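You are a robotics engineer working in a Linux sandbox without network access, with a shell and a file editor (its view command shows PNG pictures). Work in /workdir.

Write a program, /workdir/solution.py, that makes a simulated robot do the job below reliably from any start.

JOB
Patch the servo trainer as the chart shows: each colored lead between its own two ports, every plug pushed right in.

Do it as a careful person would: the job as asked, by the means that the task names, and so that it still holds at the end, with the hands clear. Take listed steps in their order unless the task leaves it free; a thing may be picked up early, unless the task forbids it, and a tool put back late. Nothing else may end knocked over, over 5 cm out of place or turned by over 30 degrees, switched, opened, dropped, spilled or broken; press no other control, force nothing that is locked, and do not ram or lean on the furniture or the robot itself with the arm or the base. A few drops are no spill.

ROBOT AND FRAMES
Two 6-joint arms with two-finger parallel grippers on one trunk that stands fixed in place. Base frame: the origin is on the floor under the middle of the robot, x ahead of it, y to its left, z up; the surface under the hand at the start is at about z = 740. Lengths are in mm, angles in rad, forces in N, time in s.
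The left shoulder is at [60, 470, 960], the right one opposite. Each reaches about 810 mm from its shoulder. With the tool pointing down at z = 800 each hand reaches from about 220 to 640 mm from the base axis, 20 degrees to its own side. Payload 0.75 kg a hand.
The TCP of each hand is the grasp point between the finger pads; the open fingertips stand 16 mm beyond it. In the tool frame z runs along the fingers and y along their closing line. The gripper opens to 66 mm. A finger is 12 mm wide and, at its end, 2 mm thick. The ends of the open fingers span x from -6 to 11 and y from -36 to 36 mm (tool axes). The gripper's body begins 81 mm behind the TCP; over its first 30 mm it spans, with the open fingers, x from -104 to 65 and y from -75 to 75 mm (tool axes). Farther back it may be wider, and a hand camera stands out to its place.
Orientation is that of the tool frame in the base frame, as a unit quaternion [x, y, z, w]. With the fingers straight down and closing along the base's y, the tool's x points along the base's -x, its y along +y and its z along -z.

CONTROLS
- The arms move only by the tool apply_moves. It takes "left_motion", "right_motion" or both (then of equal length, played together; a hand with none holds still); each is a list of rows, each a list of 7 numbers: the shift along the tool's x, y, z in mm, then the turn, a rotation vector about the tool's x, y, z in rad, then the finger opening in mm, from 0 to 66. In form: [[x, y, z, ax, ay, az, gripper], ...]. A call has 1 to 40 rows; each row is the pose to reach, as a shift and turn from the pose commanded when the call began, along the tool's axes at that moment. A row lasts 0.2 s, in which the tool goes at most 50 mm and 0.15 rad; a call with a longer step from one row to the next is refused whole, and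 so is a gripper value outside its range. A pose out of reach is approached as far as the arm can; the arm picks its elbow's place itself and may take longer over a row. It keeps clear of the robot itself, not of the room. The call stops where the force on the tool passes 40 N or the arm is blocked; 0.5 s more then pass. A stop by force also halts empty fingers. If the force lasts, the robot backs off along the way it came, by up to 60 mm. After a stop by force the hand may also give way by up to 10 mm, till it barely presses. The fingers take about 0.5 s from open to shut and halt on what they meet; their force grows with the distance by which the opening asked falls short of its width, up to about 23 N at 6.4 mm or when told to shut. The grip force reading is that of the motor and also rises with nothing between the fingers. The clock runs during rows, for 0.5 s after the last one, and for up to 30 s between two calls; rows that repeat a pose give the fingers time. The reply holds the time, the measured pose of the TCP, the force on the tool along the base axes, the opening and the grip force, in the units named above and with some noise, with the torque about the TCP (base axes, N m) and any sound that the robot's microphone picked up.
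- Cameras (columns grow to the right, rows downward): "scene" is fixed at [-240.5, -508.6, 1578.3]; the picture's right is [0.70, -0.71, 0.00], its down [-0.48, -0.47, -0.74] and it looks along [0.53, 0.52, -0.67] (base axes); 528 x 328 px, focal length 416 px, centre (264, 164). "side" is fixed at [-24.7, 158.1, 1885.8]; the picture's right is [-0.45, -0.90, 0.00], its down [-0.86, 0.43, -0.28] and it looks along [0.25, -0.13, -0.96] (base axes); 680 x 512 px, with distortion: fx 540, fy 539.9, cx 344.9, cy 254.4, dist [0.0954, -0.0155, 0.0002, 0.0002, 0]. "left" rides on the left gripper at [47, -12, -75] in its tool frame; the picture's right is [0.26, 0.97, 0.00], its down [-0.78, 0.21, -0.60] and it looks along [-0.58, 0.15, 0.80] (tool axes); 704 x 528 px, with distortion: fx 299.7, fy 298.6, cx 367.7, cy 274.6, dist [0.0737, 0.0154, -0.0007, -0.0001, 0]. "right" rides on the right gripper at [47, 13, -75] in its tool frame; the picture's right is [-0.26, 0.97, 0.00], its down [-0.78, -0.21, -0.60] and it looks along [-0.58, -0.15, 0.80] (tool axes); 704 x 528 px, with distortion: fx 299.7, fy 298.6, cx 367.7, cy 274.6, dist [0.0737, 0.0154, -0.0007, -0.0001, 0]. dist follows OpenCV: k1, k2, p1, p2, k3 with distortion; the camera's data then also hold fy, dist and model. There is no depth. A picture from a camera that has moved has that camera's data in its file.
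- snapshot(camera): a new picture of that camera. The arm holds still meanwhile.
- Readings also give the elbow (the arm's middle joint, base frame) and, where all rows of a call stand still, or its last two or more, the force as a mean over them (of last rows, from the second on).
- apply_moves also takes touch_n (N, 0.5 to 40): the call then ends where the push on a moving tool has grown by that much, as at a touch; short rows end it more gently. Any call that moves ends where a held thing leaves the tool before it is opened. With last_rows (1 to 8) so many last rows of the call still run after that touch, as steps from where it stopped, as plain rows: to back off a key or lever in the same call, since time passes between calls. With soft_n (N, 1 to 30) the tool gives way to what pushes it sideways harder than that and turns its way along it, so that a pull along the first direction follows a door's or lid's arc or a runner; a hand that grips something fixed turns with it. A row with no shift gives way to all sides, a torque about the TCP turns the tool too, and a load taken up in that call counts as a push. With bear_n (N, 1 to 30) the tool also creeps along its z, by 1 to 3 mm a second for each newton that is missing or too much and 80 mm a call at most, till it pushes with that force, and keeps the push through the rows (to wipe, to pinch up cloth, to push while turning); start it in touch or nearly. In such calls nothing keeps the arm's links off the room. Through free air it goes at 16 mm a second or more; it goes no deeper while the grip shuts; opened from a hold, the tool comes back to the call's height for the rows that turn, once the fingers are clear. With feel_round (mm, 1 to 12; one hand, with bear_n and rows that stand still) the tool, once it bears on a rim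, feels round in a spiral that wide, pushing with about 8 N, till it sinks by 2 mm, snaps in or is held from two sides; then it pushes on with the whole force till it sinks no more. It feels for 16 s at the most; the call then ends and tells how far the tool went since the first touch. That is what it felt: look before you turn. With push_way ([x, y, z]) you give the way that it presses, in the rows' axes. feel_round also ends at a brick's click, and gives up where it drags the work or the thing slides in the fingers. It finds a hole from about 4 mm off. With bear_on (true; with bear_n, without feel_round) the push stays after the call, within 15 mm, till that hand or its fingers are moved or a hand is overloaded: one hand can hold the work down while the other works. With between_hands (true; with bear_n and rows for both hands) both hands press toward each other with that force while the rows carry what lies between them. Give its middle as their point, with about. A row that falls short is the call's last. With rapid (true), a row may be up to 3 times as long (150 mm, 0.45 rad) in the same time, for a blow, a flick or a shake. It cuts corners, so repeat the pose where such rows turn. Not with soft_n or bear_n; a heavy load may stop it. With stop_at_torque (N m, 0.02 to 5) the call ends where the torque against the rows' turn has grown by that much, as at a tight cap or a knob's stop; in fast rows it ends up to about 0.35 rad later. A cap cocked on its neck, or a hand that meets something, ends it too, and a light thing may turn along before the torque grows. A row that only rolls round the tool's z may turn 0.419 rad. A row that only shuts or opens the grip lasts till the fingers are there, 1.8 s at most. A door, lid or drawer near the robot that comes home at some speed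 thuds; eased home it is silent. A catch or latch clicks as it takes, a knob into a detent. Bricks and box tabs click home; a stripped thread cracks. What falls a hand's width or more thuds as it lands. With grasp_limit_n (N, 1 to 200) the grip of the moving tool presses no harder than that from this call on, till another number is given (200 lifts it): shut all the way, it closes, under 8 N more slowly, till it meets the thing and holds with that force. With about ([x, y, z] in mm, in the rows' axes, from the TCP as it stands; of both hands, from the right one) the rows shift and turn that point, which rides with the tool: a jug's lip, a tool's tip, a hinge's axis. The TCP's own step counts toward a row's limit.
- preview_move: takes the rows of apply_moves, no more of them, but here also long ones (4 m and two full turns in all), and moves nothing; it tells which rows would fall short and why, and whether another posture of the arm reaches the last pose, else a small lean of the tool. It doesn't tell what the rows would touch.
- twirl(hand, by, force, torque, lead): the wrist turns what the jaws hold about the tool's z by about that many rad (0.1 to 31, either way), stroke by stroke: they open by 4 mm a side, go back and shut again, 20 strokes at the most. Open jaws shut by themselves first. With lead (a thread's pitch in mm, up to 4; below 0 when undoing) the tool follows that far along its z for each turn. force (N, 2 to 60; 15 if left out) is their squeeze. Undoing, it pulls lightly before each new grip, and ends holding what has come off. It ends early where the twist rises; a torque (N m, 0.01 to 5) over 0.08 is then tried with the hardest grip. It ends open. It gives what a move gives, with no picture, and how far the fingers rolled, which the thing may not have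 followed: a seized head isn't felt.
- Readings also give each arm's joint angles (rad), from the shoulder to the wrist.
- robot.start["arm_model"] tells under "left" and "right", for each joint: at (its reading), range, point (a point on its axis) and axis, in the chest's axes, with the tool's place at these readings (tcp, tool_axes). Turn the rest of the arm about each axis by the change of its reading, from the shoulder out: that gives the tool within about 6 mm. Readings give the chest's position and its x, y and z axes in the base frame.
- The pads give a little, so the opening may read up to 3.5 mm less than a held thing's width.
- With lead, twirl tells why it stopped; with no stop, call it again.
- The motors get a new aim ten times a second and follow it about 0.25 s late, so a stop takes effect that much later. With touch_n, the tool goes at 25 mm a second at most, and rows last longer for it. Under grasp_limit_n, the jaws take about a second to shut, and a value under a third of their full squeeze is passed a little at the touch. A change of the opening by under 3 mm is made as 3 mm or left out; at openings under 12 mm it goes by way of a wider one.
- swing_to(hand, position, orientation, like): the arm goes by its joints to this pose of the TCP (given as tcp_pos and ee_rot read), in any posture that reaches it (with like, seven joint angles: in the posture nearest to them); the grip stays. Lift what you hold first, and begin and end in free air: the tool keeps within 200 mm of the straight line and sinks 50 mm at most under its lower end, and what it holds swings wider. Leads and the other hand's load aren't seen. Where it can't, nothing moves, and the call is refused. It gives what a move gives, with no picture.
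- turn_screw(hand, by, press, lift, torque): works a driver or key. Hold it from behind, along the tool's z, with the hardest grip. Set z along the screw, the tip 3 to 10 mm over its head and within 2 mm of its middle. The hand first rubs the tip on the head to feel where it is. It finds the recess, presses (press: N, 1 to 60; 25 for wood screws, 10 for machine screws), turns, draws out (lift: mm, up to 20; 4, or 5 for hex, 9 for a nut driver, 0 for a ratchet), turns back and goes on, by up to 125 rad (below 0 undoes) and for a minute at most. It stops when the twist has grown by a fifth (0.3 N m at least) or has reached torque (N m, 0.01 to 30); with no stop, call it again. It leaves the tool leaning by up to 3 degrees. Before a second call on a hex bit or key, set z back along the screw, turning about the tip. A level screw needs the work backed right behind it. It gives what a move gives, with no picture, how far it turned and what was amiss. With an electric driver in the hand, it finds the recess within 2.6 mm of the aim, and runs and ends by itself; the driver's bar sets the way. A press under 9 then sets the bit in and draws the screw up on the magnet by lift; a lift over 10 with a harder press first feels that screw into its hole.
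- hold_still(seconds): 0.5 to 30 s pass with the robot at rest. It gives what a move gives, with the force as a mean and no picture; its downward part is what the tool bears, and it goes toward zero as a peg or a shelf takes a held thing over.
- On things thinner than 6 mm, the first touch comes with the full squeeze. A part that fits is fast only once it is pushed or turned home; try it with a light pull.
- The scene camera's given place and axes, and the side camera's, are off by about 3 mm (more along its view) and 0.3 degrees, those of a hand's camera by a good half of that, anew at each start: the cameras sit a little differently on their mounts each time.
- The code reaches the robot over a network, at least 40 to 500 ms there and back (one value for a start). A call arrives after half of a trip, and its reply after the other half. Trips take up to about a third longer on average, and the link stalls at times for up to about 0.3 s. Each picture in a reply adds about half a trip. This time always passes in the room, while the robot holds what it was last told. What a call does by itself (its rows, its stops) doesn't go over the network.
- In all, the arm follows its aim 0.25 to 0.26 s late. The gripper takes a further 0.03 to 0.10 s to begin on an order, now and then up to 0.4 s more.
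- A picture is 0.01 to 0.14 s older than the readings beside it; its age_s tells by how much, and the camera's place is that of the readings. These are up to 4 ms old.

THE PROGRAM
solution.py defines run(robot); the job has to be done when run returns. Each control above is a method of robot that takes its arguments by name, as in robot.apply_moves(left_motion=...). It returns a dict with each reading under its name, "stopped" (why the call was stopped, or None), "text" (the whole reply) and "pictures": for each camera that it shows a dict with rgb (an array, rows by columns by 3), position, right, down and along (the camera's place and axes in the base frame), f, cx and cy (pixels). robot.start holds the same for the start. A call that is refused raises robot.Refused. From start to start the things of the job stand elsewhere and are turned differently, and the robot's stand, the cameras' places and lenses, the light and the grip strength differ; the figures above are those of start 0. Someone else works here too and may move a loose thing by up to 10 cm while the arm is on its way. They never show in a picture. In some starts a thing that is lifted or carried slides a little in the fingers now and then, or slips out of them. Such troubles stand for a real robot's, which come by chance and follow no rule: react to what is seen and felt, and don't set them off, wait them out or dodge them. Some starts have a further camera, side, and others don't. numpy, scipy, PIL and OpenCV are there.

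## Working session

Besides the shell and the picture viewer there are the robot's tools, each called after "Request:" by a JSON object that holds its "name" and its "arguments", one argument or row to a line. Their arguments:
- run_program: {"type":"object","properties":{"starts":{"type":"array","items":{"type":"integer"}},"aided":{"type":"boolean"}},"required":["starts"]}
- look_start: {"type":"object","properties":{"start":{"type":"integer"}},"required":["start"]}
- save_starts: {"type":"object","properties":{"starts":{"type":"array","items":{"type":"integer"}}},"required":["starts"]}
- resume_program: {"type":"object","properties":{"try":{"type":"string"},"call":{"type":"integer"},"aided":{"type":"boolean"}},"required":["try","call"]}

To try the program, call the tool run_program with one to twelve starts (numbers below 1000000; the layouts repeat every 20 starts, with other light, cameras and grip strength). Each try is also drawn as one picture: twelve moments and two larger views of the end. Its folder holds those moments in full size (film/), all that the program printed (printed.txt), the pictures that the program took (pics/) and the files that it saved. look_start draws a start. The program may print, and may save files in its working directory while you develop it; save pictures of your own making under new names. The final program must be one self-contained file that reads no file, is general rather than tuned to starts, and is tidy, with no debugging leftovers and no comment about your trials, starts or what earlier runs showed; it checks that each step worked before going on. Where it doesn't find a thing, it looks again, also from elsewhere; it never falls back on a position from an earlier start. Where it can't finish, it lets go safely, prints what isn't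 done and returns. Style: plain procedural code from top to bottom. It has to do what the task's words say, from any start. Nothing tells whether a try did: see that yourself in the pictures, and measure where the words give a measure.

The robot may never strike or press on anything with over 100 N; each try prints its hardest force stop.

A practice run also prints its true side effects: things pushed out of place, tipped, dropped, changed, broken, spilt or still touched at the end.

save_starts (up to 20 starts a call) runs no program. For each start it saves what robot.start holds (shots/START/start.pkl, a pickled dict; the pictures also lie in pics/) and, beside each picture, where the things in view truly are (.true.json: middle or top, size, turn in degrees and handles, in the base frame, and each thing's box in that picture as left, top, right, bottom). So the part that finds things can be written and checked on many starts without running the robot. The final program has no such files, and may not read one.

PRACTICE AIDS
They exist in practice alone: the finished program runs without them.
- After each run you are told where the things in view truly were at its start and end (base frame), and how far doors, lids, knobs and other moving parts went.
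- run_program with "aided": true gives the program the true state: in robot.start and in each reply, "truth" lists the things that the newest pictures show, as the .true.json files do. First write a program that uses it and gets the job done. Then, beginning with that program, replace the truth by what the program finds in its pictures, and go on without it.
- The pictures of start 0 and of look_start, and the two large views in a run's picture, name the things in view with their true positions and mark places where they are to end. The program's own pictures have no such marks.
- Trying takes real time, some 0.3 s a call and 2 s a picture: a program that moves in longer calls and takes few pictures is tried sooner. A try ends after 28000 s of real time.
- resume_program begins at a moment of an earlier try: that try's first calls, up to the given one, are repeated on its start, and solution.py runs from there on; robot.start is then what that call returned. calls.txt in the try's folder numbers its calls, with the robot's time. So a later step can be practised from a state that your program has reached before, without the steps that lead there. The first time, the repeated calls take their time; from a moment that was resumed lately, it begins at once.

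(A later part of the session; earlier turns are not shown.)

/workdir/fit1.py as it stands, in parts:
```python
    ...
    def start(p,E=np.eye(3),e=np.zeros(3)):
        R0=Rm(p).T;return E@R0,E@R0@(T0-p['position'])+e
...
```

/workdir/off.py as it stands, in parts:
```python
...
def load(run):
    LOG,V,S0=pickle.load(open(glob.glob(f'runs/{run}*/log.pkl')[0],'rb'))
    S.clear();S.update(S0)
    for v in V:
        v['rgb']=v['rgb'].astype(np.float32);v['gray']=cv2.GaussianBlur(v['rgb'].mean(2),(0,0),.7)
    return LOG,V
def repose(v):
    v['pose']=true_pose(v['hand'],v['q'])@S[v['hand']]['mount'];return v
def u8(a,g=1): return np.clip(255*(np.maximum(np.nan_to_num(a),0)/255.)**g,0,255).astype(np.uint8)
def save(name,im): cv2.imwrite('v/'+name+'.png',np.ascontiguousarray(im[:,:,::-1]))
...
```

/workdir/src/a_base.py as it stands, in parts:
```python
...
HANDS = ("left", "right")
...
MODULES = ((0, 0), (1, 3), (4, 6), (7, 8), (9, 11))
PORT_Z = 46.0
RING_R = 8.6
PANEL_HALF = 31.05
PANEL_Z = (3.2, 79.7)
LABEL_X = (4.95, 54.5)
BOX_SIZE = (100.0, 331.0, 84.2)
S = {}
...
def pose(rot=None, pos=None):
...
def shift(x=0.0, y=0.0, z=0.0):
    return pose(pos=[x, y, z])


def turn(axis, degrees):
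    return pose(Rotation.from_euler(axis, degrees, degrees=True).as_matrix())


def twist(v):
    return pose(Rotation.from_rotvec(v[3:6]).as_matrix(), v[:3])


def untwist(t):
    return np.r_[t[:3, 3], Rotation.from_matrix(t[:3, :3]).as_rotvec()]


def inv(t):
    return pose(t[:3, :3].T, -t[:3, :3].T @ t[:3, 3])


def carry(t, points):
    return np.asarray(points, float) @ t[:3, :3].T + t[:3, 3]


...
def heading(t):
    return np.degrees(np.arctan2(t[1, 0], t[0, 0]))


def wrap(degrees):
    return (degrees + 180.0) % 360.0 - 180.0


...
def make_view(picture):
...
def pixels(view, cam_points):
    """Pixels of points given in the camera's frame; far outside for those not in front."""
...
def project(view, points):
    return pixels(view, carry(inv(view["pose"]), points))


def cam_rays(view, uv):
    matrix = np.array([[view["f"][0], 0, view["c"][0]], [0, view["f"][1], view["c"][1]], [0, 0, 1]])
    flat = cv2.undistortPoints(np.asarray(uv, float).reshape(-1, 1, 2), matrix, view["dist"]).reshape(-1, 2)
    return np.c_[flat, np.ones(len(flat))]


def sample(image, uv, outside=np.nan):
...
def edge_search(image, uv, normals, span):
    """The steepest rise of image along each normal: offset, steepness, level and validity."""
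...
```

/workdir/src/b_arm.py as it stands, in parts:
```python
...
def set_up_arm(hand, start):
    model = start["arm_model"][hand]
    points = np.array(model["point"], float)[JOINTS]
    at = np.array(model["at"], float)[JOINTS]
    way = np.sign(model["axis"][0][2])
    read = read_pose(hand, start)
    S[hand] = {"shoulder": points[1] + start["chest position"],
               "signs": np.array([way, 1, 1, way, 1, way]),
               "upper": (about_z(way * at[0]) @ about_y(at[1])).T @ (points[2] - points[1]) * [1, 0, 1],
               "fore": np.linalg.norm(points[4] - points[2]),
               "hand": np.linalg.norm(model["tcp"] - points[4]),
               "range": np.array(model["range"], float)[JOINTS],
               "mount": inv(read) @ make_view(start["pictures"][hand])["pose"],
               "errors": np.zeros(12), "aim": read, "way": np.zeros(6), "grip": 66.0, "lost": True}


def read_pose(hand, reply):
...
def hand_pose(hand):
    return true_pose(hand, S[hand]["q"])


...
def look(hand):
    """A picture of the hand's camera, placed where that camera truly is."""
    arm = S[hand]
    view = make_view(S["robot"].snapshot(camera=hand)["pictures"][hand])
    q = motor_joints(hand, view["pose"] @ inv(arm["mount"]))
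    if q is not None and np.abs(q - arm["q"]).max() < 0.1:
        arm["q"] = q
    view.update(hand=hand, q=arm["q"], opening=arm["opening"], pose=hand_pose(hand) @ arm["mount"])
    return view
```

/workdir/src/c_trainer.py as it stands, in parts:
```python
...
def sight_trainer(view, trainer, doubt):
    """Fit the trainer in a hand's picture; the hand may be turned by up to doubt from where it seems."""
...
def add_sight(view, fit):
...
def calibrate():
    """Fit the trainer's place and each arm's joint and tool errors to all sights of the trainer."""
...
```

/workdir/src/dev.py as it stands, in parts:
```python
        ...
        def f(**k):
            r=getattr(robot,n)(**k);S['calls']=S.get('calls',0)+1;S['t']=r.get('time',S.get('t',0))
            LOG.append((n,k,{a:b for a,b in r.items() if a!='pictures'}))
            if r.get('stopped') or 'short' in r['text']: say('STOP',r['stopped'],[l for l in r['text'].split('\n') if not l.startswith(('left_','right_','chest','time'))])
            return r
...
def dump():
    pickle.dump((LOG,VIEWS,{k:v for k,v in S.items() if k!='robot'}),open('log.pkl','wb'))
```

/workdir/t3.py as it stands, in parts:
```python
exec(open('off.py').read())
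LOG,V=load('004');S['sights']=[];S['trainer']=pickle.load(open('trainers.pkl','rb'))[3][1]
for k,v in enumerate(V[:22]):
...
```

View /workdir/v/a.png

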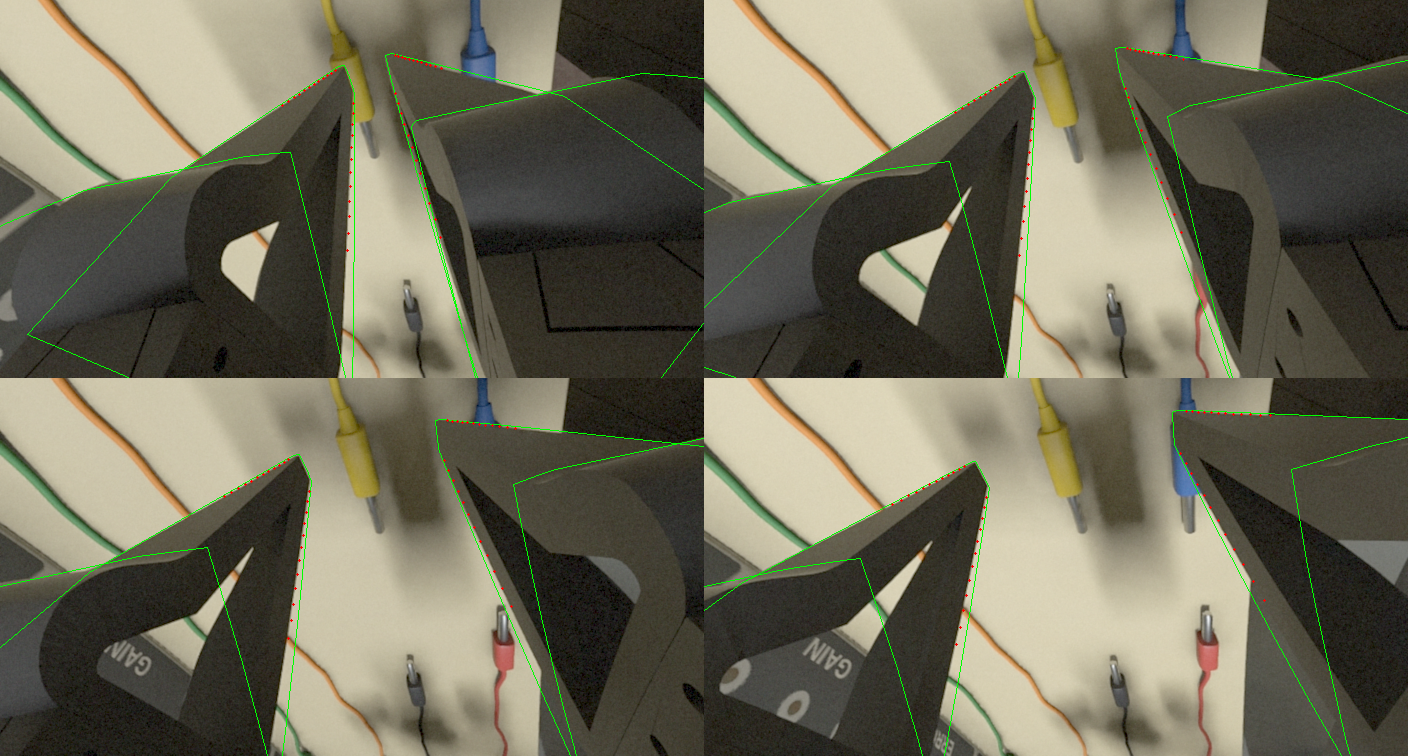

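```bash
cd /workdir; cat > src/d_hand.py <<'E'

# ---------------------------------------------------------------- the fingers

FINGER_BLADE = [(7, 0, 16), (7, 2, 16), (-3, 0, 16), (-3, 2, 16), (12.7, 14, -12), (12, 2.7, -12), (16, 26, -35),
                (16, 5, -35), (-22, 26, -35), (-21.5, 5, -35), (-31, 7, -58), (-31, 30, -58), (16, 30, -58)]
FINGER_ROOT = [(16, 5, -35), (16, 26, -35), (24, 6, -44), (24, 29, -44), (28, 7, -54), (28, 30, -54), (27, 7, -63),
               (27, 30, -63), (18, 7, -80), (18, 30, -80), (-26, 7, -80), (-26, 30, -80), (-31, 7, -58), (-31, 30, -58)]
FINGER_EDGES = (((-2.7, -0.15, 16), (-21.3, 5.1, -35), (-1, -1, 0)), ((6.9, 1.95, 16), (12.75, 13.75, -12), (1, 1, 0)))


def on_finger(points, side, opening):
    return (np.array(points, float) + [0, opening / 2, 0]) * [1, side, 1]


def find_fingers(views):
    """Correct the camera's place on the hand by the outline of the fingers in its pictures."""
    arm, view = S[views[0]["hand"]], views[0]
    brightest = np.max([each["gray"] for each in views], axis=0)
    opening = np.mean([each["opening"] for each in views])
    points, ways, outs = [], [], []
    for side in (-1, 1):
        for tip, root, out in FINGER_EDGES:
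            tip, root = on_finger([tip, root], side, opening)
            for u in np.linspace(0.1, 0.95, 14):
                points.append(tip + u * (root - tip))
                ways.append(0.01 * (root - tip))
                outs.append(np.array(out) * [0.1, 0.1 * side, 0])
    points = np.array(points)

    def seen(at):
        return pixels(view, carry(inv(arm["nominal mount"]), at))

    along = seen(points + ways) - seen(points)
    normals = np.c_[-along[:, 1], along[:, 0]] / np.linalg.norm(along, axis=1)[:, None]
    normals *= np.sign(((seen(points + outs) - seen(points)) * normals).sum(1))[:, None]
    off = np.zeros(3)
    for span in (22, 12, 6, 3, 2):
        offset, peak, _, ok = edge_search(brightest, seen(points + off), normals, span)
        ok &= peak > 5
        target = seen(points + off) + offset[:, None] * normals
        off = least_squares(lambda x: np.r_[((seen(points + x) - target) * normals).sum(1)[ok], x * 0.05],
                            off, loss="cauchy", f_scale=span / 5).x
    if ok.sum() >= 30:
        arm["mount"] = pose(pos=-off) @ arm["nominal mount"]
    return off, ok.sum()


def clear_of_fingers(view):
    """1 where the picture is not hidden by the hand's own fingers."""
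    clear = np.ones(view["gray"].shape, np.float32)
    steps = np.linspace(0, 1, 8)[:, None]
    for side in (-1, 1):
        for part in (FINGER_BLADE, FINGER_ROOT):
            corners = carry(inv(S[view["hand"]]["mount"]), on_finger(part, side, view["opening"]))
            points = (corners[:, None, None] * steps + corners[None, :, None] * (1 - steps)).reshape(-1, 3)
            outline = cv2.convexHull(pixels(view, points[points[:, 2] > 3]).round().astype(np.int32))
            cv2.fillConvexPoly(clear, outline, 0.0)
    return cv2.erode(clear, np.ones((3, 3), np.uint8))

E
python3 - <<'E'
s=open('/workdir/src/b_arm.py').read()
s=s.replace('''"lost": True}
''','''"lost": True}
    S[hand]["nominal mount"] = S[hand]["mount"]
''').replace('''view["pose"] @ inv(arm["mount"]))''','''view["pose"] @ inv(arm["nominal mount"]))''').replace('''pose=hand_pose(hand) @ arm["mount"])
''','''pose=hand_pose(hand) @ arm["mount"])
    view["clear"] = clear_of_fingers(view)
''')
open('/workdir/src/b_arm.py','w').write(s)
s=open('/workdir/src/a_base.py').read()
s=s.replace('PORT_Z = 46.0','PORT_Z = 50.0').replace('(3.2, 79.7)','(7.2, 83.7)').replace('84.2)','88.2)')
open('/workdir/src/a_base.py','w').write(s)
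E
cat > t6.py <<'E'
exec(open('off.py').read())
O={h:[] for h in HANDS};H=np.zeros((500,600,3));Ms={h:[] for h in HANDS}
for i in range(20):
    s=pickle.load(open(f'shots/{i}/start.pkl','rb'))
    for h in HANDS:
        set_up_arm(h,s);Ms[h].append(untwist(S[h]['mount']));v=make_view(s['pictures'][h]);v.update(hand=h,opening=66.0)
        o,n=find_fingers([v])
        if n>=40:O[h].append(o)
        cl=clear_of_fingers(v)>0
        rgb=cv2.GaussianBlur(v['rgb'],(0,0),.7);L=np.log(rgb+6);c=np.dstack([L[...,0]-L[...,1],L[...,2]-L[...,1]])
        m=cl.copy();m[200:]=0;m&=v['gray']>np.percentile(v['gray'][m],60);t=np.median(c[m],0)
        if h=='left' and i<8:print(i,t,np.median(rgb[m],0))
        m=cl&(v['gray']>15)&(np.hypot(*np.gradient(cv2.GaussianBlur(c[...,0],(0,0),.5)))<.04)&(np.hypot(*np.gradient(cv2.GaussianBlur(c[...,1],(0,0),.5)))<.06);m[230:]=0
        d=c[m]-t;H[np.clip((d[:,1]*150+280).astype(int),0,499),np.clip((d[:,0]*200+250).astype(int),0,599)]=rgb[m]*1.4
for h in HANDS:print(h,len(O[h]),np.mean(O[h],0),np.std(O[h],0),np.mean(Ms[h],0).round(4).tolist(),np.std(Ms[h],0)*[1,1,1,57,57,57],S[h]['hand'],S[h]['fore'],S[h]['upper'])
H=u8(H+40*(H.sum(2)==0)[...,None]);H[280::75,::3]=255;H[280::-75,::3]=255;H[::3,250::100]=255;H[::3,250::-100]=255;save('a',H)
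E
python3 t6.py
```

```text
0 [ 0.15 -0.38] [149.8  128.14  85.75]
1 [ 0.12 -0.29] [192.32 169.75 125.39]
2 [ 0.16 -0.33] [191.23 162.45 115.37]
3 [ 0.07 -0.26] [172.2  160.14 122.58]
4 [ 0.09 -0.32] [144.66 131.77  94.01]
5 [ 0.14 -0.38] [164.14 142.4   95.73]
6 [ 0.08 -0.28] [184.32 169.96 126.97]
7 [ 0.1 -0.3] [175.06 158.41 118.  ]
left 20 [ 0.74 -0.22  0.44] [1.53 1.21 1.6 ] [47.0458, -12.2625, -75.3011, -0.5441, -0.4184, 1.2646] [1.04 0.82 0.14 0.08 0.09 0.06] 199.72333363931216 300.0009833317218 [ 59.57  -0.   300.02]
right 20 [ 1.54 -0.13  0.71] [1.3  1.21 2.07] [47.0968, 12.5517, -74.8873, -0.4479, -0.5828, 1.7594] [0.27 0.19 0.2  0.09 0.08 0.07] 199.714646433355 300.01001649944953 [ 59.52  -0.   300.03]
```

View /workdir/v/a.png

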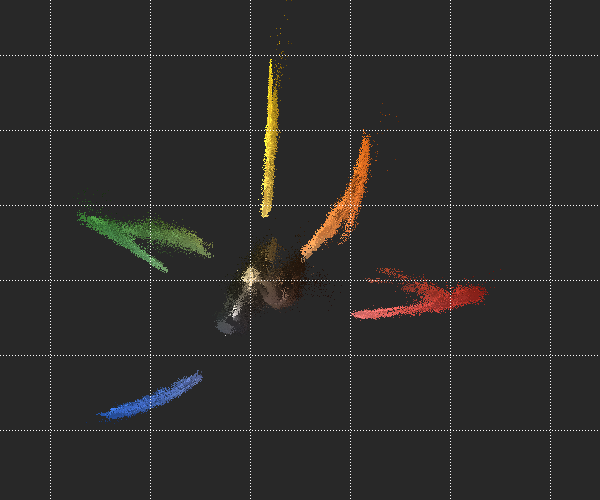

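```bash
cd /workdir; cat > src/e_plug.py <<'E'

# ---------------------------------------------------------------- the plugs

HUES = {"red": (3, 19, 0.35), "orange": (-42, 21, 0.3), "yellow": (-82, 16, 0.35),
        "green": (-163, 28, 0.22), "blue": (122, 25, 0.5)}
COLORS = tuple(HUES) + ("black",)
BODY_R, BODY_HALF, PIN_R, PIN_TIP, TAIL = 7.0, 18.0, 3.1, 48.0, -26.0


def ramp(x, low, high):
    return np.clip((x - low) / (high - low), 0, 1)


def chroma(rgb):
    level = np.log(np.maximum(rgb, 0) + 6)
    return np.stack([level[..., 0] - level[..., 1], level[..., 2] - level[..., 1]], -1)


def color_shares(tint, shade):
    """How much a tint and a brightness, both relative to the ground, look like each lead's color."""
    strength = np.hypot(tint[..., 0], tint[..., 1])
    hue = np.degrees(np.arctan2(tint[..., 1], tint[..., 0]))
    shares = {color: ramp(np.abs(wrap(hue - middle)), width + 4, width - 4) * ramp(strength, 0.6 * least, 1.4 * least)
              for color, (middle, width, least) in HUES.items()}
    shares["black"] = (ramp(shade, 0.7, 0.45) * ramp(tint[..., 1] - tint[..., 0], -0.06, 0.12)
                       * ramp(strength, 0.75, 0.55) * (1 - shares["green"]))
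    return shares


def ground_points(view, height):
    """Where the rays of every fourth pixel meet a level plane, in the trainer's frame."""
    rows, columns = view["gray"].shape
    uv = np.stack(np.meshgrid(np.arange(0, columns, 4), np.arange(0, rows, 4)), -1)
    camera = inv(S["trainer"]) @ view["pose"]
    rays = cam_rays(view, uv) @ camera[:3, :3].T
    reach = (height - camera[2, 3]) / np.minimum(rays[:, 2], -1e-3)
    return uv, (camera[:3, 3] + rays * reach[:, None]).reshape(uv.shape[:2] + (3,))


def add_colors(view):
    """Add a mask for each lead's color to the view, judged against the table in it."""
    if "masks" in view:
        return
    rgb = cv2.GaussianBlur(view["rgb"], (0, 0), 0.6)
    tint = chroma(rgb)
    uv, ground = ground_points(view, 0.0)
    table = (ground[..., 0] > -270) & (ground[..., 0] < -15) & (np.abs(ground[..., 1]) < 520)
    u, v = uv[table & (view["clear"][::4, ::4] > 0)].T
    key = "table " + view["hand"]
    if len(u) > 300:
        lit = view["gray"][v, u] >= np.percentile(view["gray"][v, u], 50)
        S[key] = np.median(tint[v[lit], u[lit]], axis=0), np.median(view["gray"][v[lit], u[lit]])
    view["tint"], view["shade"] = tint - S[key][0], rgb.mean(2) / S[key][1]
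    view["masks"] = {color: share.astype(np.float32) for color, share in color_shares(view["tint"], view["shade"]).items()}


def plug_outline(eye):
    """Points of a plug's outline as seen from eye, with their outward ways and the part they lie on."""
    toward = np.arctan2(eye[2], eye[1])
    away = np.hypot(eye[1], eye[2])
    rows = []

    def radial(angle):
        return np.array([0, np.cos(angle), np.sin(angle)])

    for part, radius, stations in ((0, BODY_R, np.linspace(-16, 16, 12)), (2, PIN_R, np.linspace(22, PIN_TIP - 3, 8))):
        half = np.arccos(min(radius / away, 1.0))
        for side in (-1, 1):
            out = radial(toward + side * half)
            rows += [[[x, 0, 0] + radius * out, out, [1, 0, 0], [part] * 3] for x in stations]
    for end in (-1, 1):
        facing = end * eye[0] > BODY_HALF
        for angle in toward + facing * np.pi + np.linspace(-1.2, 1.2, 13):
            rows.append([[end * BODY_HALF, 0, 0] + BODY_R * radial(angle), [end, 0, 0], radial(angle + np.pi / 2), [1] * 3])
    points, outs, ways, parts = np.array(rows, float).transpose(1, 0, 2)
    parts = parts[:, 0]
    rays = points - eye
    nearest = points - rays * ((points[:, 1:] * rays[:, 1:]).sum(1) / (rays[:, 1:] ** 2).sum(1))[:, None]
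    crossing = np.hypot(nearest[:, 1], nearest[:, 2])
    hidden = (parts == 1) & (crossing < 4.8) & ((points[:, 0] < 0) | (eye[0] > BODY_HALF))
    entry = points[:, 0] - rays[:, 0] * BODY_R / away
    hidden |= (parts == 2) & (entry < BODY_HALF + 2)
    return points[~hidden], outs[~hidden], ways[~hidden], parts[~hidden]


def outline_in_view(view, color, plug, span):
    """Match a plug's outline to the picture: points, their target pixels, normals, and how many were in sight."""
    points, outs, ways, parts = plug_outline((inv(plug) @ view["pose"])[:3, 3])
    uv = project(view, carry(plug, points))
    along = project(view, carry(plug, points + 0.1 * ways)) - uv
    normals = np.c_[-along[:, 1], along[:, 0]] / (np.linalg.norm(along, axis=1)[:, None] + 1e-9)
    normals *= np.sign(((project(view, carry(plug, points + 0.1 * outs)) - uv) * normals).sum(1))[:, None]
    clear = sample(view["clear"], uv, 0.0) > 0.99
    offset, peak, _, ok = edge_search(-view["masks"][color], uv, normals, span)
    ok &= clear & (peak > 0.12) & (parts < 2)
    if span <= 3:
        steps = np.arange(-3.5, 3.6, 0.5)
        start = uv + np.where(ok, offset, 0)[:, None] * normals
        profile = np.nan_to_num(sample(view["rgb"], start[:, None] + steps[None, :, None] * normals[:, None]))
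        slope = ndimage.gaussian_filter1d(np.linalg.norm(profile[:, 2:] - profile[:, :-2], axis=2), 1.0, axis=1)
        best = slope[:, 2:-2].argmax(1) + 2
        before, peak, after = (slope[np.arange(len(uv)), best + k] for k in (-1, 0, 1))
        sharp = (peak >= before) & (peak >= after) & (peak > 3)
        fine = steps[1:-1][best] + 0.25 * (before - after) / np.minimum(before - 2 * peak + after, -1e-6)
        offset = np.where(ok, offset, 0) + np.where(sharp, fine, 0)
        ok |= clear & sharp & (parts == 2) & (peak > 8)
    return points[ok], (uv + offset[:, None] * normals)[ok], normals[ok], parts[ok], int((clear & (parts < 2)).sum())


def fit_plug(views, color, first, spread, spans, plug=None):
    """Fit a plug's pose to its outline; spread is the doubt of first along x, y, z, in pitch and in yaw."""
    plug = first if plug is None else plug
    weights = 1.0 / np.array(spread, float)
    free = [0, 1, 2, 4, 5]
    for span in spans:
        matches = [(view,) + outline_in_view(view, color, plug, span) for view in views]
        parts = np.concatenate([match[4] for match in matches])
        for _ in range(3):
            miss, jac = [], []
            for view, points, target, normals, _, _ in matches:
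                here = project(view, carry(plug, points))
                slope = np.stack([((project(view, carry(plug, points + 0.01 * e)) - here) * normals).sum(1) * 100
                                  for e in np.eye(3)], 1)
                miss.append(((here - target) * normals).sum(1))
                jac.append(np.c_[slope, np.cross(points, slope)][:, free])
            miss, jac = np.concatenate(miss), np.concatenate(jac)
            trust = np.where(parts == 2, 0.4, 1.0) / (1 + (miss * 3 / span) ** 2) / (0.3 * span)
            info = jac.T @ (jac * trust[:, None]) + np.diag(weights ** 2)
            step = np.zeros(6)
            step[free] = np.linalg.solve(info, -jac.T @ (miss * trust) - weights ** 2 * untwist(inv(first) @ plug)[free])
            plug = plug @ twist(step)
    good = (np.abs(miss) < 1.3) & (parts < 2)
    return {"pose": plug, "color": color, "hits": int(good.sum()), "ends": int((good & (parts == 1)).sum()),
            "share": good.sum() / max(sum(match[5] for match in matches), 1), "info": info}


def behind_trainer(view, points):
    """Which points (in the trainer's frame) the trainer hides from the camera, or has right behind them."""
    eye = (inv(S["trainer"]) @ view["pose"])[:3, 3]
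    low, high = np.array([0, -BOX_SIZE[1], 0]), np.array(BOX_SIZE)
    rays = points - eye
    rays = np.where(np.abs(rays) < 1e-6, 1e-6, rays)
    a, b = (low - eye) / rays, (high - eye) / rays
    return np.minimum(a, b).max(-1) < np.maximum(a, b).min(-1)


def plugs_on_table(view, colors=COLORS):
    """The plugs that lie on the table in this picture, in the base frame."""
    add_colors(view)
    scale = 1.5
    eye = (inv(S["trainer"]) @ view["pose"])[:3, 3]
    x, y = np.meshgrid(np.arange(max(-330, eye[0] - 450), min(130, eye[0] + 450), scale),
                       np.arange(eye[1] - 450, eye[1] + 450, scale), indexing="ij")
    grid = np.stack([x, y, np.full_like(x, BODY_R)], -1)
    uv = project(view, carry(S["trainer"], grid))
    usable = (sample(view["clear"], uv, 0.0) > 0.5) & (np.hypot(x - eye[0], y - eye[1]) < 2.2 * eye[2])
    boxed = behind_trainer(view, grid)
    along, across = np.meshgrid(np.arange(-15, 15.1, 3), np.arange(-5, 5.1, 2.5))
    body = np.c_[along.ravel(), across.ravel()]
    flanks = np.array([(a, b) for a in np.arange(-15, 15.1, 5) for b in (-12.0, 12.0)])
    shoulders = np.array([(a, b) for a in (-26.0, 26.0) for b in (-7.0, 7.0)])
    plugs = []
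    for color in colors:
        flat = sample(view["masks"][color], uv, 0.0) * (usable & ~boxed if color == "black" else usable)
        thick = cv2.GaussianBlur(flat, (0, 0), 4.0 / scale)
        for _ in range(8):
            i, j = np.unravel_index(thick.argmax(), thick.shape)
            if thick[i, j] < 0.55:
                break
            thick[np.hypot(x - x[i, j], y - y[i, j]) < 22] = 0
            poses = np.stack(np.meshgrid(np.arange(-10, 11), np.arange(-10, 11), np.arange(0, 180, 7.5)), -1).reshape(-1, 3)
            cos, sin = np.cos(np.radians(poses[:, 2:])), np.sin(np.radians(poses[:, 2:]))

            def filled(marks):
                return sample(flat, np.stack([j + poses[:, 1:2] + (sin * marks[:, 0] + cos * marks[:, 1]) / scale,
                                              i + poses[:, :1] + (cos * marks[:, 0] - sin * marks[:, 1]) / scale], -1), 0.0).mean(1)

            score = filled(body) - 0.6 * filled(flanks) - 0.3 * filled(shoulders)
            di, dj, yaw = poses[score.argmax()]
            if score.max() < 0.35:
                continue
            guess = S["trainer"] @ shift(x[i, j] + di * scale, y[i, j] + dj * scale, BODY_R) @ turn("z", yaw)
            plug = settle_plug(view, color, guess)
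            if plug and all(np.linalg.norm(plug["pose"][:3, 3] - known["pose"][:3, 3]) > 12 for known in plugs):
                plugs.append(plug)
    return plugs


def cord_score(view, color, plug):
    """How much the picture shows a cord behind this plug and none of its color where its pin would be."""
    def band(stations, width):
        marks = np.array([[[a, b, 0] for b in np.linspace(-width, width, 9)] for a in stations])
        uv = project(view, carry(plug, marks))
        seen = sample(view["clear"], uv[:, 4], 0.0) > 0.5
        return sample(view["masks"][color], uv, 0.0), seen

    behind, seen_behind = band(np.arange(-26, -46, -2.0), 5)
    ahead, seen_ahead = band(np.arange(26, 46, 2.0), 5)
    score = (behind.max(1) - 0.5) @ seen_behind / 10 - (ahead.max(1) - 0.5) @ seen_ahead / 10
    if color == "black":
        behind, seen_behind = band(np.arange(-56, -76, -2.0), 14)
        ahead, seen_ahead = band(np.arange(56, 76, 2.0), 14)
        score += (behind.max(1) - 0.5) @ seen_behind / 10 - (ahead.max(1) - 0.5) @ seen_ahead / 10
    return score


def settle_plug(view, color, guess):
    """Fit a plug lying on the table and tell which way its pin points."""
    size = view["f"][0] / np.linalg.norm(guess[:3, 3] - view["pose"][:3, 3])
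    spread = (10, 10, 1.5, 0.03, 0.3)
    plug = fit_plug([view], color, guess, spread, (max(int(5 * size), 4), max(int(3 * size), 4), 4))["pose"]
    score = cord_score(view, color, plug)
    if score < 0:
        plug, guess = plug @ turn("z", 180), guess @ turn("z", 180)
    fit = fit_plug([view], color, guess, spread, (4, 3, 2), plug)
    fit.update(sure=abs(score), size=size, view=view)
    return fit if fit["hits"] >= 16 and fit["share"] > 0.55 else None

E
cat > t7.py <<'E'
exec(open('off.py').read())
s=pickle.load(open('shots/3/start.pkl','rb'))
LOG,V=load('004');S['sights']=[];S['trainer']=pickle.load(open('trainers.pkl','rb'))[3][1];S['trainer'][2,3]=740
for h in HANDS:
    S[h]['nominal mount']=S[h]['mount'];print(find_fingers([v for v in V[:18] if v['hand']==h]))
for k,v in enumerate(V[:22]):
    repose(v);v['clear']=clear_of_fingers(v)
    n=sum(x['hand']==v['hand'] for x in S['sights']);f=sight_trainer(v,S['trainer'],.13 if n==0 else .05 if n<5 else 0)
    ok=add_sight(v,f);m=calibrate();print((f['hits'],round(f['share'],2)),end='')
print(m,S['trainer'][:3,3],heading(S['trainer']))
A=[]
for k,v in enumerate(V):
    repose(v);v['clear']=clear_of_fingers(v);t0=time.time()
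    for p in plugs_on_table(v):p['k']=k;A.append(p)
print(time.time()-t0)
for p in sorted(A,key=lambda p:(p['color'],p['pose'][1,3])):
    print(p['color'],p['k'],carry(p['pose'],[11,0,0]).round(1),round(heading(p['pose']),1),p['hits'],p['ends'],round(p['share'],2),round(p['sure'],2),round(p['size'],1))
pickle.dump((S,V,A),open('c4.pkl','wb'))
E
python3 t7.py
```

```text
(array([0.24, 0.15, 0.92]), np.int64(56))
(array([-0.  ,  0.92,  0.17]), np.int64(56))
(555, np.float64(0.86))(94, np.float64(0.99))(461, np.float64(0.83))(214, np.float64(0.91))(351, np.float64(0.79))(521, np.float64(0.88))(269, np.float64(0.88))(209, np.float64(0.84))(47, np.float64(1.0))(611, np.float64(0.85))(111, np.float64(0.99))(483, np.float64(0.91))(240, np.float64(0.87))(411, np.float64(0.82))(565, np.float64(0.89))(281, np.float64(0.91))(304, np.float64(0.83))(106, np.float64(0.97))(110, np.float64(0.91))(291, np.float64(0.83))(287, np.float64(0.83))(181, np.float64(0.86))[3.38 2.27 3.67 1.77 2.09 3.88 1.25 1.01 2.78 1.65 1.75 1.53 1.16 2.39 1.49 1.41 3.22 1.89 1.71 1.87 2.95] [516.98 -37.13 740.7 ] 0.39289993312215293
0.4621317386627197
black 25 [319.7  92.7 748.6] -97.7 21 5 0.58 0.79 1.0
black 5 [323.9  99.6 746.8] -92.8 26 12 0.6 1.08 0.9
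blue 13 [ 253.6 -103.5  749. ] 89.4 36 13 0.84 0.89 1.3
blue 21 [ 253.6 -100.3  748.4] 88.5 27 6 0.84 0.84 0.8
blue 14 [252.1 -97.3 746.6] 89.4 27 11 0.63 0.73 0.9
green 2 [ 471.4 -262.4  746. ] -89.7 34 10 0.79 0.88 0.6
green 16 [ 469.7 -257.4  746.2] -91.0 30 10 0.7 0.6 0.9
green 12 [ 469.2 -248.9  746.9] -93.2 27 10 0.63 1.0 1.2
green 9 [ 467.8 -245.9  747.4] -94.2 30 12 0.7 1.0 0.8
green 17 [ 467.4 -241.7  747.5] -91.5 30 7 0.83 1.0 0.8
green 14 [ 468.5 -238.9  747.6] -91.5 27 7 0.75 1.0 1.1
green 2 [ 473.9 -212.8  747.7] 81.2 20 6 0.56 0.06 0.7
green 5 [492.2 276.1 747.2] 84.9 26 6 0.72 1.0 1.1
green 0 [491.3 281.4 747.5] 89.1 36 14 0.84 1.0 0.7
green 3 [494.  287.6 745.6] 83.1 35 12 0.81 0.99 1.1
green 7 [491.8 290.2 746. ] 85.1 43 19 1.0 0.69 0.9
green 11 [491.5 291.4 746.9] 84.8 30 11 0.7 0.67 0.6
orange 12 [ 430.2 -402.6  748.5] -84.7 30 19 0.7 0.7 0.9
orange 18 [ 429.7 -401.9  748.4] -85.4 37 19 0.86 0.78 0.7
orange 17 [ 429.4 -399.4  747.9] -87.7 37 14 0.86 1.0 0.9
orange 5 [390.8 326.7 749.5] 94.2 22 4 0.61 0.6 1.5
orange 3 [390.8 328.3 748.5] 89.7 29 15 0.67 0.84 1.2
orange 7 [389.8 328.8 748.3] 92.5 26 11 0.87 0.5 0.9
orange 8 [391.4 329.3 747.6] 93.5 20 6 0.56 1.0 0.9
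red 25 [246.7  44.3 749.5] -90.2 32 8 0.89 0.78 1.0
red 5 [247.3  44.9 745.8] -92.4 37 14 0.86 0.62 0.8
red 21 [246.6  45.2 747.1] -92.8 38 15 0.88 0.94 1.3
red 24 [246.5  45.7 749. ] -89.6 33 10 0.92 0.79 1.0
yellow 17 [ 310.  -423.4  747.6] -90.5 35 14 0.81 1.0 1.0
yellow 18 [ 312.  -116.7  747.6] 89.7 33 9 0.92 1.0 1.2
yellow 25 [ 311.4 -116.3  747.5] 90.4 34 15 0.79 1.0 2.0
yellow 23 [ 311.3 -115.9  746.9] 90.3 33 14 0.77 1.0 2.0
yellow 24 [ 311.1 -115.7  747. ] 89.8 38 15 0.88 1.0 2.0
yellow 13 [ 312.4 -114.8  748.2] 88.9 27 11 0.84 0.5 1.3
yellow 14 [ 312.2 -114.6  748.6] 89.7 42 19 0.98 0.76 0.9
yellow 22 [ 311.3 -114.1  744.3] 88.7 27 17 0.9 1.0 2.0
```

```bash
cd /workdir && ls && ls src runs && cat src/a_base.py src/b_arm.py
```

```text
c0.txt
c4.pkl
c7.txt
cal0.pkl
cal1.py
cal2.py
cal7.pkl
fit0.py
fit1.pkl
fit1.py
kin.py
lib0.py
off.py
pics
runs
shots
solution.py
src
start0
t1.py
t2.py
t3.py
t4.py
t5.py
t6.py
t7.py
trainers.pkl
v
runs:
002_start0
003_start0
003_start7
004_start3

src:
a_base.py
b_arm.py
c_trainer.py
d_hand.py
dev.py
e_plug.py
x1.py
"""Patch the servo trainer as its chart shows.

Lengths are in mm, angles in rad unless a name says degrees. A pose is a 4 x 4 matrix.
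The trainer's frame has its origin on the table under the middle of the row of ports,
x into the ports and z up. A plug's frame has its origin in the middle of its body and
x along its pin.
"""
import cv2
import numpy as np
from scipy import ndimage
from scipy.optimize import least_squares
from scipy.spatial.transform import Rotation

HANDS = ("left", "right")
OTHER = {"left": "right", "right": "left"}
SIDE = {"left": 1.0, "right": -1.0}
JOINTS = [0, 1, 3, 4, 5, 6]
TABLE_Z = 740.0

PORT_Y = 297.5 - np.cumsum([0, 70, 45, 45, 70, 45, 45, 70, 45, 70, 45, 45])
MODULES = ((0, 0), (1, 3), (4, 6), (7, 8), (9, 11))
PORT_Z = 50.0
RING_R = 8.6
PANEL_HALF = 31.05
PANEL_Z = (7.2, 83.7)
LABEL_X = (4.95, 54.5)
BOX_SIZE = (100.0, 331.0, 88.2)

S = {}


# ---------------------------------------------------------------- geometry

def pose(rot=None, pos=None):
    out = np.eye(4)
    if rot is not None:
        out[:3, :3] = rot
    if pos is not None:
        out[:3, 3] = pos
    return out


def shift(x=0.0, y=0.0, z=0.0):
    return pose(pos=[x, y, z])


def turn(axis, degrees):
    return pose(Rotation.from_euler(axis, degrees, degrees=True).as_matrix())


def twist(v):
    return pose(Rotation.from_rotvec(v[3:6]).as_matrix(), v[:3])


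def untwist(t):
    return np.r_[t[:3, 3], Rotation.from_matrix(t[:3, :3]).as_rotvec()]


def inv(t):
    return pose(t[:3, :3].T, -t[:3, :3].T @ t[:3, 3])


def carry(t, points):
    return np.asarray(points, float) @ t[:3, :3].T + t[:3, 3]


def blend(a, b, u):
    rot = Rotation.from_matrix(a[:3, :3].T @ b[:3, :3]).as_rotvec()
    return pose(a[:3, :3] @ Rotation.from_rotvec(u * rot).as_matrix(), a[:3, 3] + u * (b[:3, 3] - a[:3, 3]))


def heading(t):
    return np.degrees(np.arctan2(t[1, 0], t[0, 0]))


def wrap(degrees):
    return (degrees + 180.0) % 360.0 - 180.0


def tool_at(pos, yaw=0.0, tilt=0.0, roll=0.0):
    """The tool over pos, facing yaw, its fingers tilted forward from straight down."""
    return pose(pos=pos) @ turn("z", yaw) @ turn("x", roll) @ turn("y", 180.0 - tilt)


# ---------------------------------------------------------------- cameras

def make_view(picture):
    axes = np.array([picture["right"], picture["down"], picture["along"]], float).T
    rgb = np.asarray(picture["rgb"]).astype(np.float32)
    return {"rgb": rgb, "gray": cv2.GaussianBlur(rgb.mean(2), (0, 0), 0.7),
            "pose": pose(Rotation.from_matrix(axes).as_matrix(), picture["position"]),
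            "f": np.array([picture["f"], picture.get("fy", picture["f"])], float),
            "c": np.array([picture["cx"], picture["cy"]], float),
            "dist": np.array(picture.get("dist", np.zeros(5)), float)}


def pixels(view, cam_points):
    """Pixels of points given in the camera's frame; far outside for those not in front."""
    depth = np.maximum(cam_points[..., 2], 1e-3)
    x = np.clip(cam_points[..., 0] / depth, -2.0, 2.0)
    y = np.clip(cam_points[..., 1] / depth, -2.0, 2.0)
    k1, k2, p1, p2, k3 = view["dist"]
    r = x * x + y * y
    gain = np.maximum(1 + r * (k1 + r * (k2 + r * k3)), 0.7)
    u = x * gain + 2 * p1 * x * y + p2 * (r + 2 * x * x)
    v = y * gain + 2 * p2 * x * y + p1 * (r + 2 * y * y)
    return np.stack([u, v], -1) * view["f"] + view["c"]


def project(view, points):
    return pixels(view, carry(inv(view["pose"]), points))


def cam_rays(view, uv):
    matrix = np.array([[view["f"][0], 0, view["c"][0]], [0, view["f"][1], view["c"][1]], [0, 0, 1]])
    flat = cv2.undistortPoints(np.asarray(uv, float).reshape(-1, 1, 2), matrix, view["dist"]).reshape(-1, 2)
    return np.c_[flat, np.ones(len(flat))]


def sample(image, uv, outside=np.nan):
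    uv = np.asarray(uv, np.float32)
    flat = uv.reshape(-1, 2)
    count = len(flat)
    flat = np.pad(flat, ((0, -count % 1024), (0, 0))).reshape(-1, 1024, 2)
    got = cv2.remap(image, flat, None, cv2.INTER_LINEAR, borderValue=(outside,) * 4)
    return got.reshape((-1,) + image.shape[2:])[:count].reshape(uv.shape[:-1] + image.shape[2:])


def edge_search(image, uv, normals, span):
    """The steepest rise of image along each normal: offset, steepness, level and validity."""
    steps = np.arange(-span - 0.5, span + 0.6, 0.5)
    profile = sample(image, uv[:, None] + steps[None, :, None] * normals[:, None])
    ok = np.isfinite(profile).all(1)
    profile = np.nan_to_num(profile)
    slope = profile[:, 2:] - profile[:, :-2]
    rows = np.arange(len(uv))
    best = np.clip(slope.argmax(1), 1, slope.shape[1] - 2)
    before, peak, after = slope[rows, best - 1], slope[rows, best], slope[rows, best + 1]
    offset = steps[1:-1][best] + 0.25 * (before - after) / np.minimum(before - 2 * peak + after, -1e-6)
    return offset, peak, profile[rows, best + 1], ok & (peak >= before) & (peak >= after)


# ---------------------------------------------------------------- the arms

def about_z(angle):
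    c, s = np.cos(angle), np.sin(angle)
    return np.array([[c, -s, 0], [s, c, 0], [0, 0, 1]])


def about_y(angle):
    c, s = np.cos(angle), np.sin(angle)
    return np.array([[c, 0, s], [0, 1, 0], [-s, 0, c]])


def set_up_arm(hand, start):
    model = start["arm_model"][hand]
    points = np.array(model["point"], float)[JOINTS]
    at = np.array(model["at"], float)[JOINTS]
    way = np.sign(model["axis"][0][2])
    read = read_pose(hand, start)
    S[hand] = {"shoulder": points[1] + start["chest position"],
               "signs": np.array([way, 1, 1, way, 1, way]),
               "upper": (about_z(way * at[0]) @ about_y(at[1])).T @ (points[2] - points[1]) * [1, 0, 1],
               "fore": np.linalg.norm(points[4] - points[2]),
               "hand": np.linalg.norm(model["tcp"] - points[4]),
               "range": np.array(model["range"], float)[JOINTS],
               "mount": inv(read) @ make_view(start["pictures"][hand])["pose"],
               "errors": np.zeros(12), "aim": read, "way": np.zeros(6), "grip": 66.0, "lost": True}
    S[hand]["nominal mount"] = S[hand]["mount"]


def read_pose(hand, reply):
    return pose(Rotation.from_quat(reply[hand + "_ee_rot"]).as_matrix(), reply[hand + "_tcp_pos"])


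def arm_chain(hand, q):
    """The tool's pose by the motors' readings q, with the elbow and the wrist."""
    arm = S[hand]
    a = q * arm["signs"]
    rot = about_z(a[0]) @ about_y(a[1])
    elbow = arm["shoulder"] + rot @ arm["upper"]
    rot = rot @ about_y(a[2])
    wrist = elbow + rot[:, 2] * arm["fore"]
    rot = rot @ about_z(a[3]) @ about_y(a[4]) @ about_z(a[5])
    return pose(rot, wrist + rot[:, 2] * arm["hand"]), elbow, wrist


def motor_pose(hand, q):
    return arm_chain(hand, q)[0]


def motor_joints(hand, tool):
    """The elbow-up posture that gives this pose by the motors' readings, or None."""
    arm = S[hand]
    reach = tool[:3, 3] - tool[:3, 2] * arm["hand"] - arm["shoulder"]
    upper, span = np.linalg.norm(arm["upper"]), np.linalg.norm(reach)
    bend = (span ** 2 - upper ** 2 - arm["fore"] ** 2) / (2 * upper * arm["fore"])
    if abs(bend) > 1:
        return None
    bend, kink = np.arccos(bend), np.arctan2(arm["upper"][0], arm["upper"][2])
    base = np.arctan2(reach[1], reach[0])
    lean = np.arccos(reach[2] / span) - np.arctan2(arm["fore"] * np.sin(bend), upper + arm["fore"] * np.cos(bend))
    rest = (about_z(base) @ about_y(lean + bend)).T @ tool[:3, :3]
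    return arm["signs"] * [base, lean - kink, bend + kink, np.arctan2(rest[1, 2], rest[0, 2]),
                           np.arccos(np.clip(rest[2, 2], -1, 1)), np.arctan2(rest[2, 1], -rest[2, 0])]


def true_pose(hand, q, errors=None):
    errors = S[hand]["errors"] if errors is None else errors
    return motor_pose(hand, q + errors[:6]) @ twist(errors[6:])


def joints_for(hand, tool):
    errors = S[hand]["errors"]
    q = motor_joints(hand, tool @ inv(twist(errors[6:])))
    return None if q is None else q - errors[:6]


def hand_pose(hand):
    return true_pose(hand, S[hand]["q"])


def jacobian(hand, q):
    here = motor_pose(hand, q)
    columns = []
    for nudge in np.eye(6) * 1e-5:
        there = motor_pose(hand, q + nudge)
        columns.append(np.r_[there[:3, 3] - here[:3, 3], untwist(there @ inv(here))[3:]] / 1e-5)
    return np.array(columns).T


def take_readings(reply):
    for hand in HANDS:
        arm = S[hand]
        coarse = np.array(reply[hand + "_joint angles"], float)[JOINTS]
        fine = motor_joints(hand, read_pose(hand, reply))
        arm["q"] = fine if fine is not None and np.abs(fine - coarse).max() < 0.01 else coarse
        arm["force"] = np.array(reply[hand + "_ft_force"], float)
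        arm["opening"] = reply[hand + "_opening"]
    return reply


def drag(hand, q, way):
    """How far each motor's aim has to lead its joint to move it this way against friction and weight."""
    tool, elbow, wrist = arm_chain(hand, q)
    out = (0.7 * wrist + 0.3 * tool[:3, 3])[:2]
    shoulder_arm = np.linalg.norm(out - S[hand]["shoulder"][:2])
    elbow_arm = np.linalg.norm(out - elbow[:2])
    low = -np.array([0.001, 0.018 + 5.4e-5 * shoulder_arm, 0.002 + 4e-5 * elbow_arm, 0.004, 0.004, 0.003])
    high = np.array([0.001, -0.003, 0.003, 0.004, 0.004, 0.003])
    return (high + low) / 2 + way * (high - low) / 2


def play(hand, aims, grips, **options):
    """Send the motors' aims (poses) and the openings, one of each for a row."""
    arm = S[hand]
    for first in range(0, len(aims), 40):
        back = inv(arm["aim"])
        rows = [untwist(back @ aim).tolist() + [float(grip)]
                for aim, grip in zip(aims[first:first + 40], grips[first:first + 40])]
        reply = take_readings(S["robot"].apply_moves(**{hand + "_motion": rows}, **options))
        arm["aim"], arm["grip"] = aims[first + len(rows) - 1], rows[-1][6]
        if reply["stopped"] or "short" in reply["text"]:
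            arm["aim"], arm["lost"] = motor_pose(hand, arm["q"]), True
            return False
    return True


def follow(hand, postures, grip=None, rest=0, **options):
    """Lead the joints through these postures, each motor's aim ahead of its joint by its drag."""
    arm = S[hand]
    aims, before = [], arm["q"]
    for q in postures:
        arm["way"] = np.where(np.abs(q - before) > 7e-4, np.sign(q - before), arm["way"])
        before = np.where(np.abs(q - before) > 7e-4, q, before)
        aim, last = motor_pose(hand, q + drag(hand, q, arm["way"])), aims[-1] if aims else arm["aim"]
        step = untwist(inv(last) @ aim)
        parts = int(max(np.linalg.norm(step[:3]) / 48, np.linalg.norm(step[3:]) / 0.14)) + 1
        aims += [blend(last, aim, (k + 1) / parts) for k in range(parts)]
    aims += aims[-1:] * rest
    return play(hand, aims, [arm["grip"] if grip is None else grip] * len(aims), **options)


def line(start, goal, step, angle=0.12):
    change = untwist(inv(start) @ goal)
    count = int(max(np.linalg.norm(change[:3]) / step, np.linalg.norm(change[3:]) / angle)) + 1
    return [blend(start, goal, (k + 1) / count) for k in range(count)]


def swing(hand, q):
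    """Go by the joints; this also makes the motors' aim known."""
    arm = S[hand]
    aim = motor_pose(hand, q)
    like = np.zeros(7)
    like[JOINTS] = q
    reply = S["robot"].swing_to(hand=hand, position=aim[:3, 3].tolist(), like=like.tolist(),
                                orientation=Rotation.from_matrix(aim[:3, :3]).as_quat().tolist())
    take_readings(reply)
    arm["aim"], arm["way"], arm["lost"] = aim, np.zeros(6), bool(reply["stopped"])


def look(hand):
    """A picture of the hand's camera, placed where that camera truly is."""
    arm = S[hand]
    view = make_view(S["robot"].snapshot(camera=hand)["pictures"][hand])
    q = motor_joints(hand, view["pose"] @ inv(arm["nominal mount"]))
    if q is not None and np.abs(q - arm["q"]).max() < 0.1:
        arm["q"] = q
    view.update(hand=hand, q=arm["q"], opening=arm["opening"], pose=hand_pose(hand) @ arm["mount"])
    view["clear"] = clear_of_fingers(view)
    return view
```

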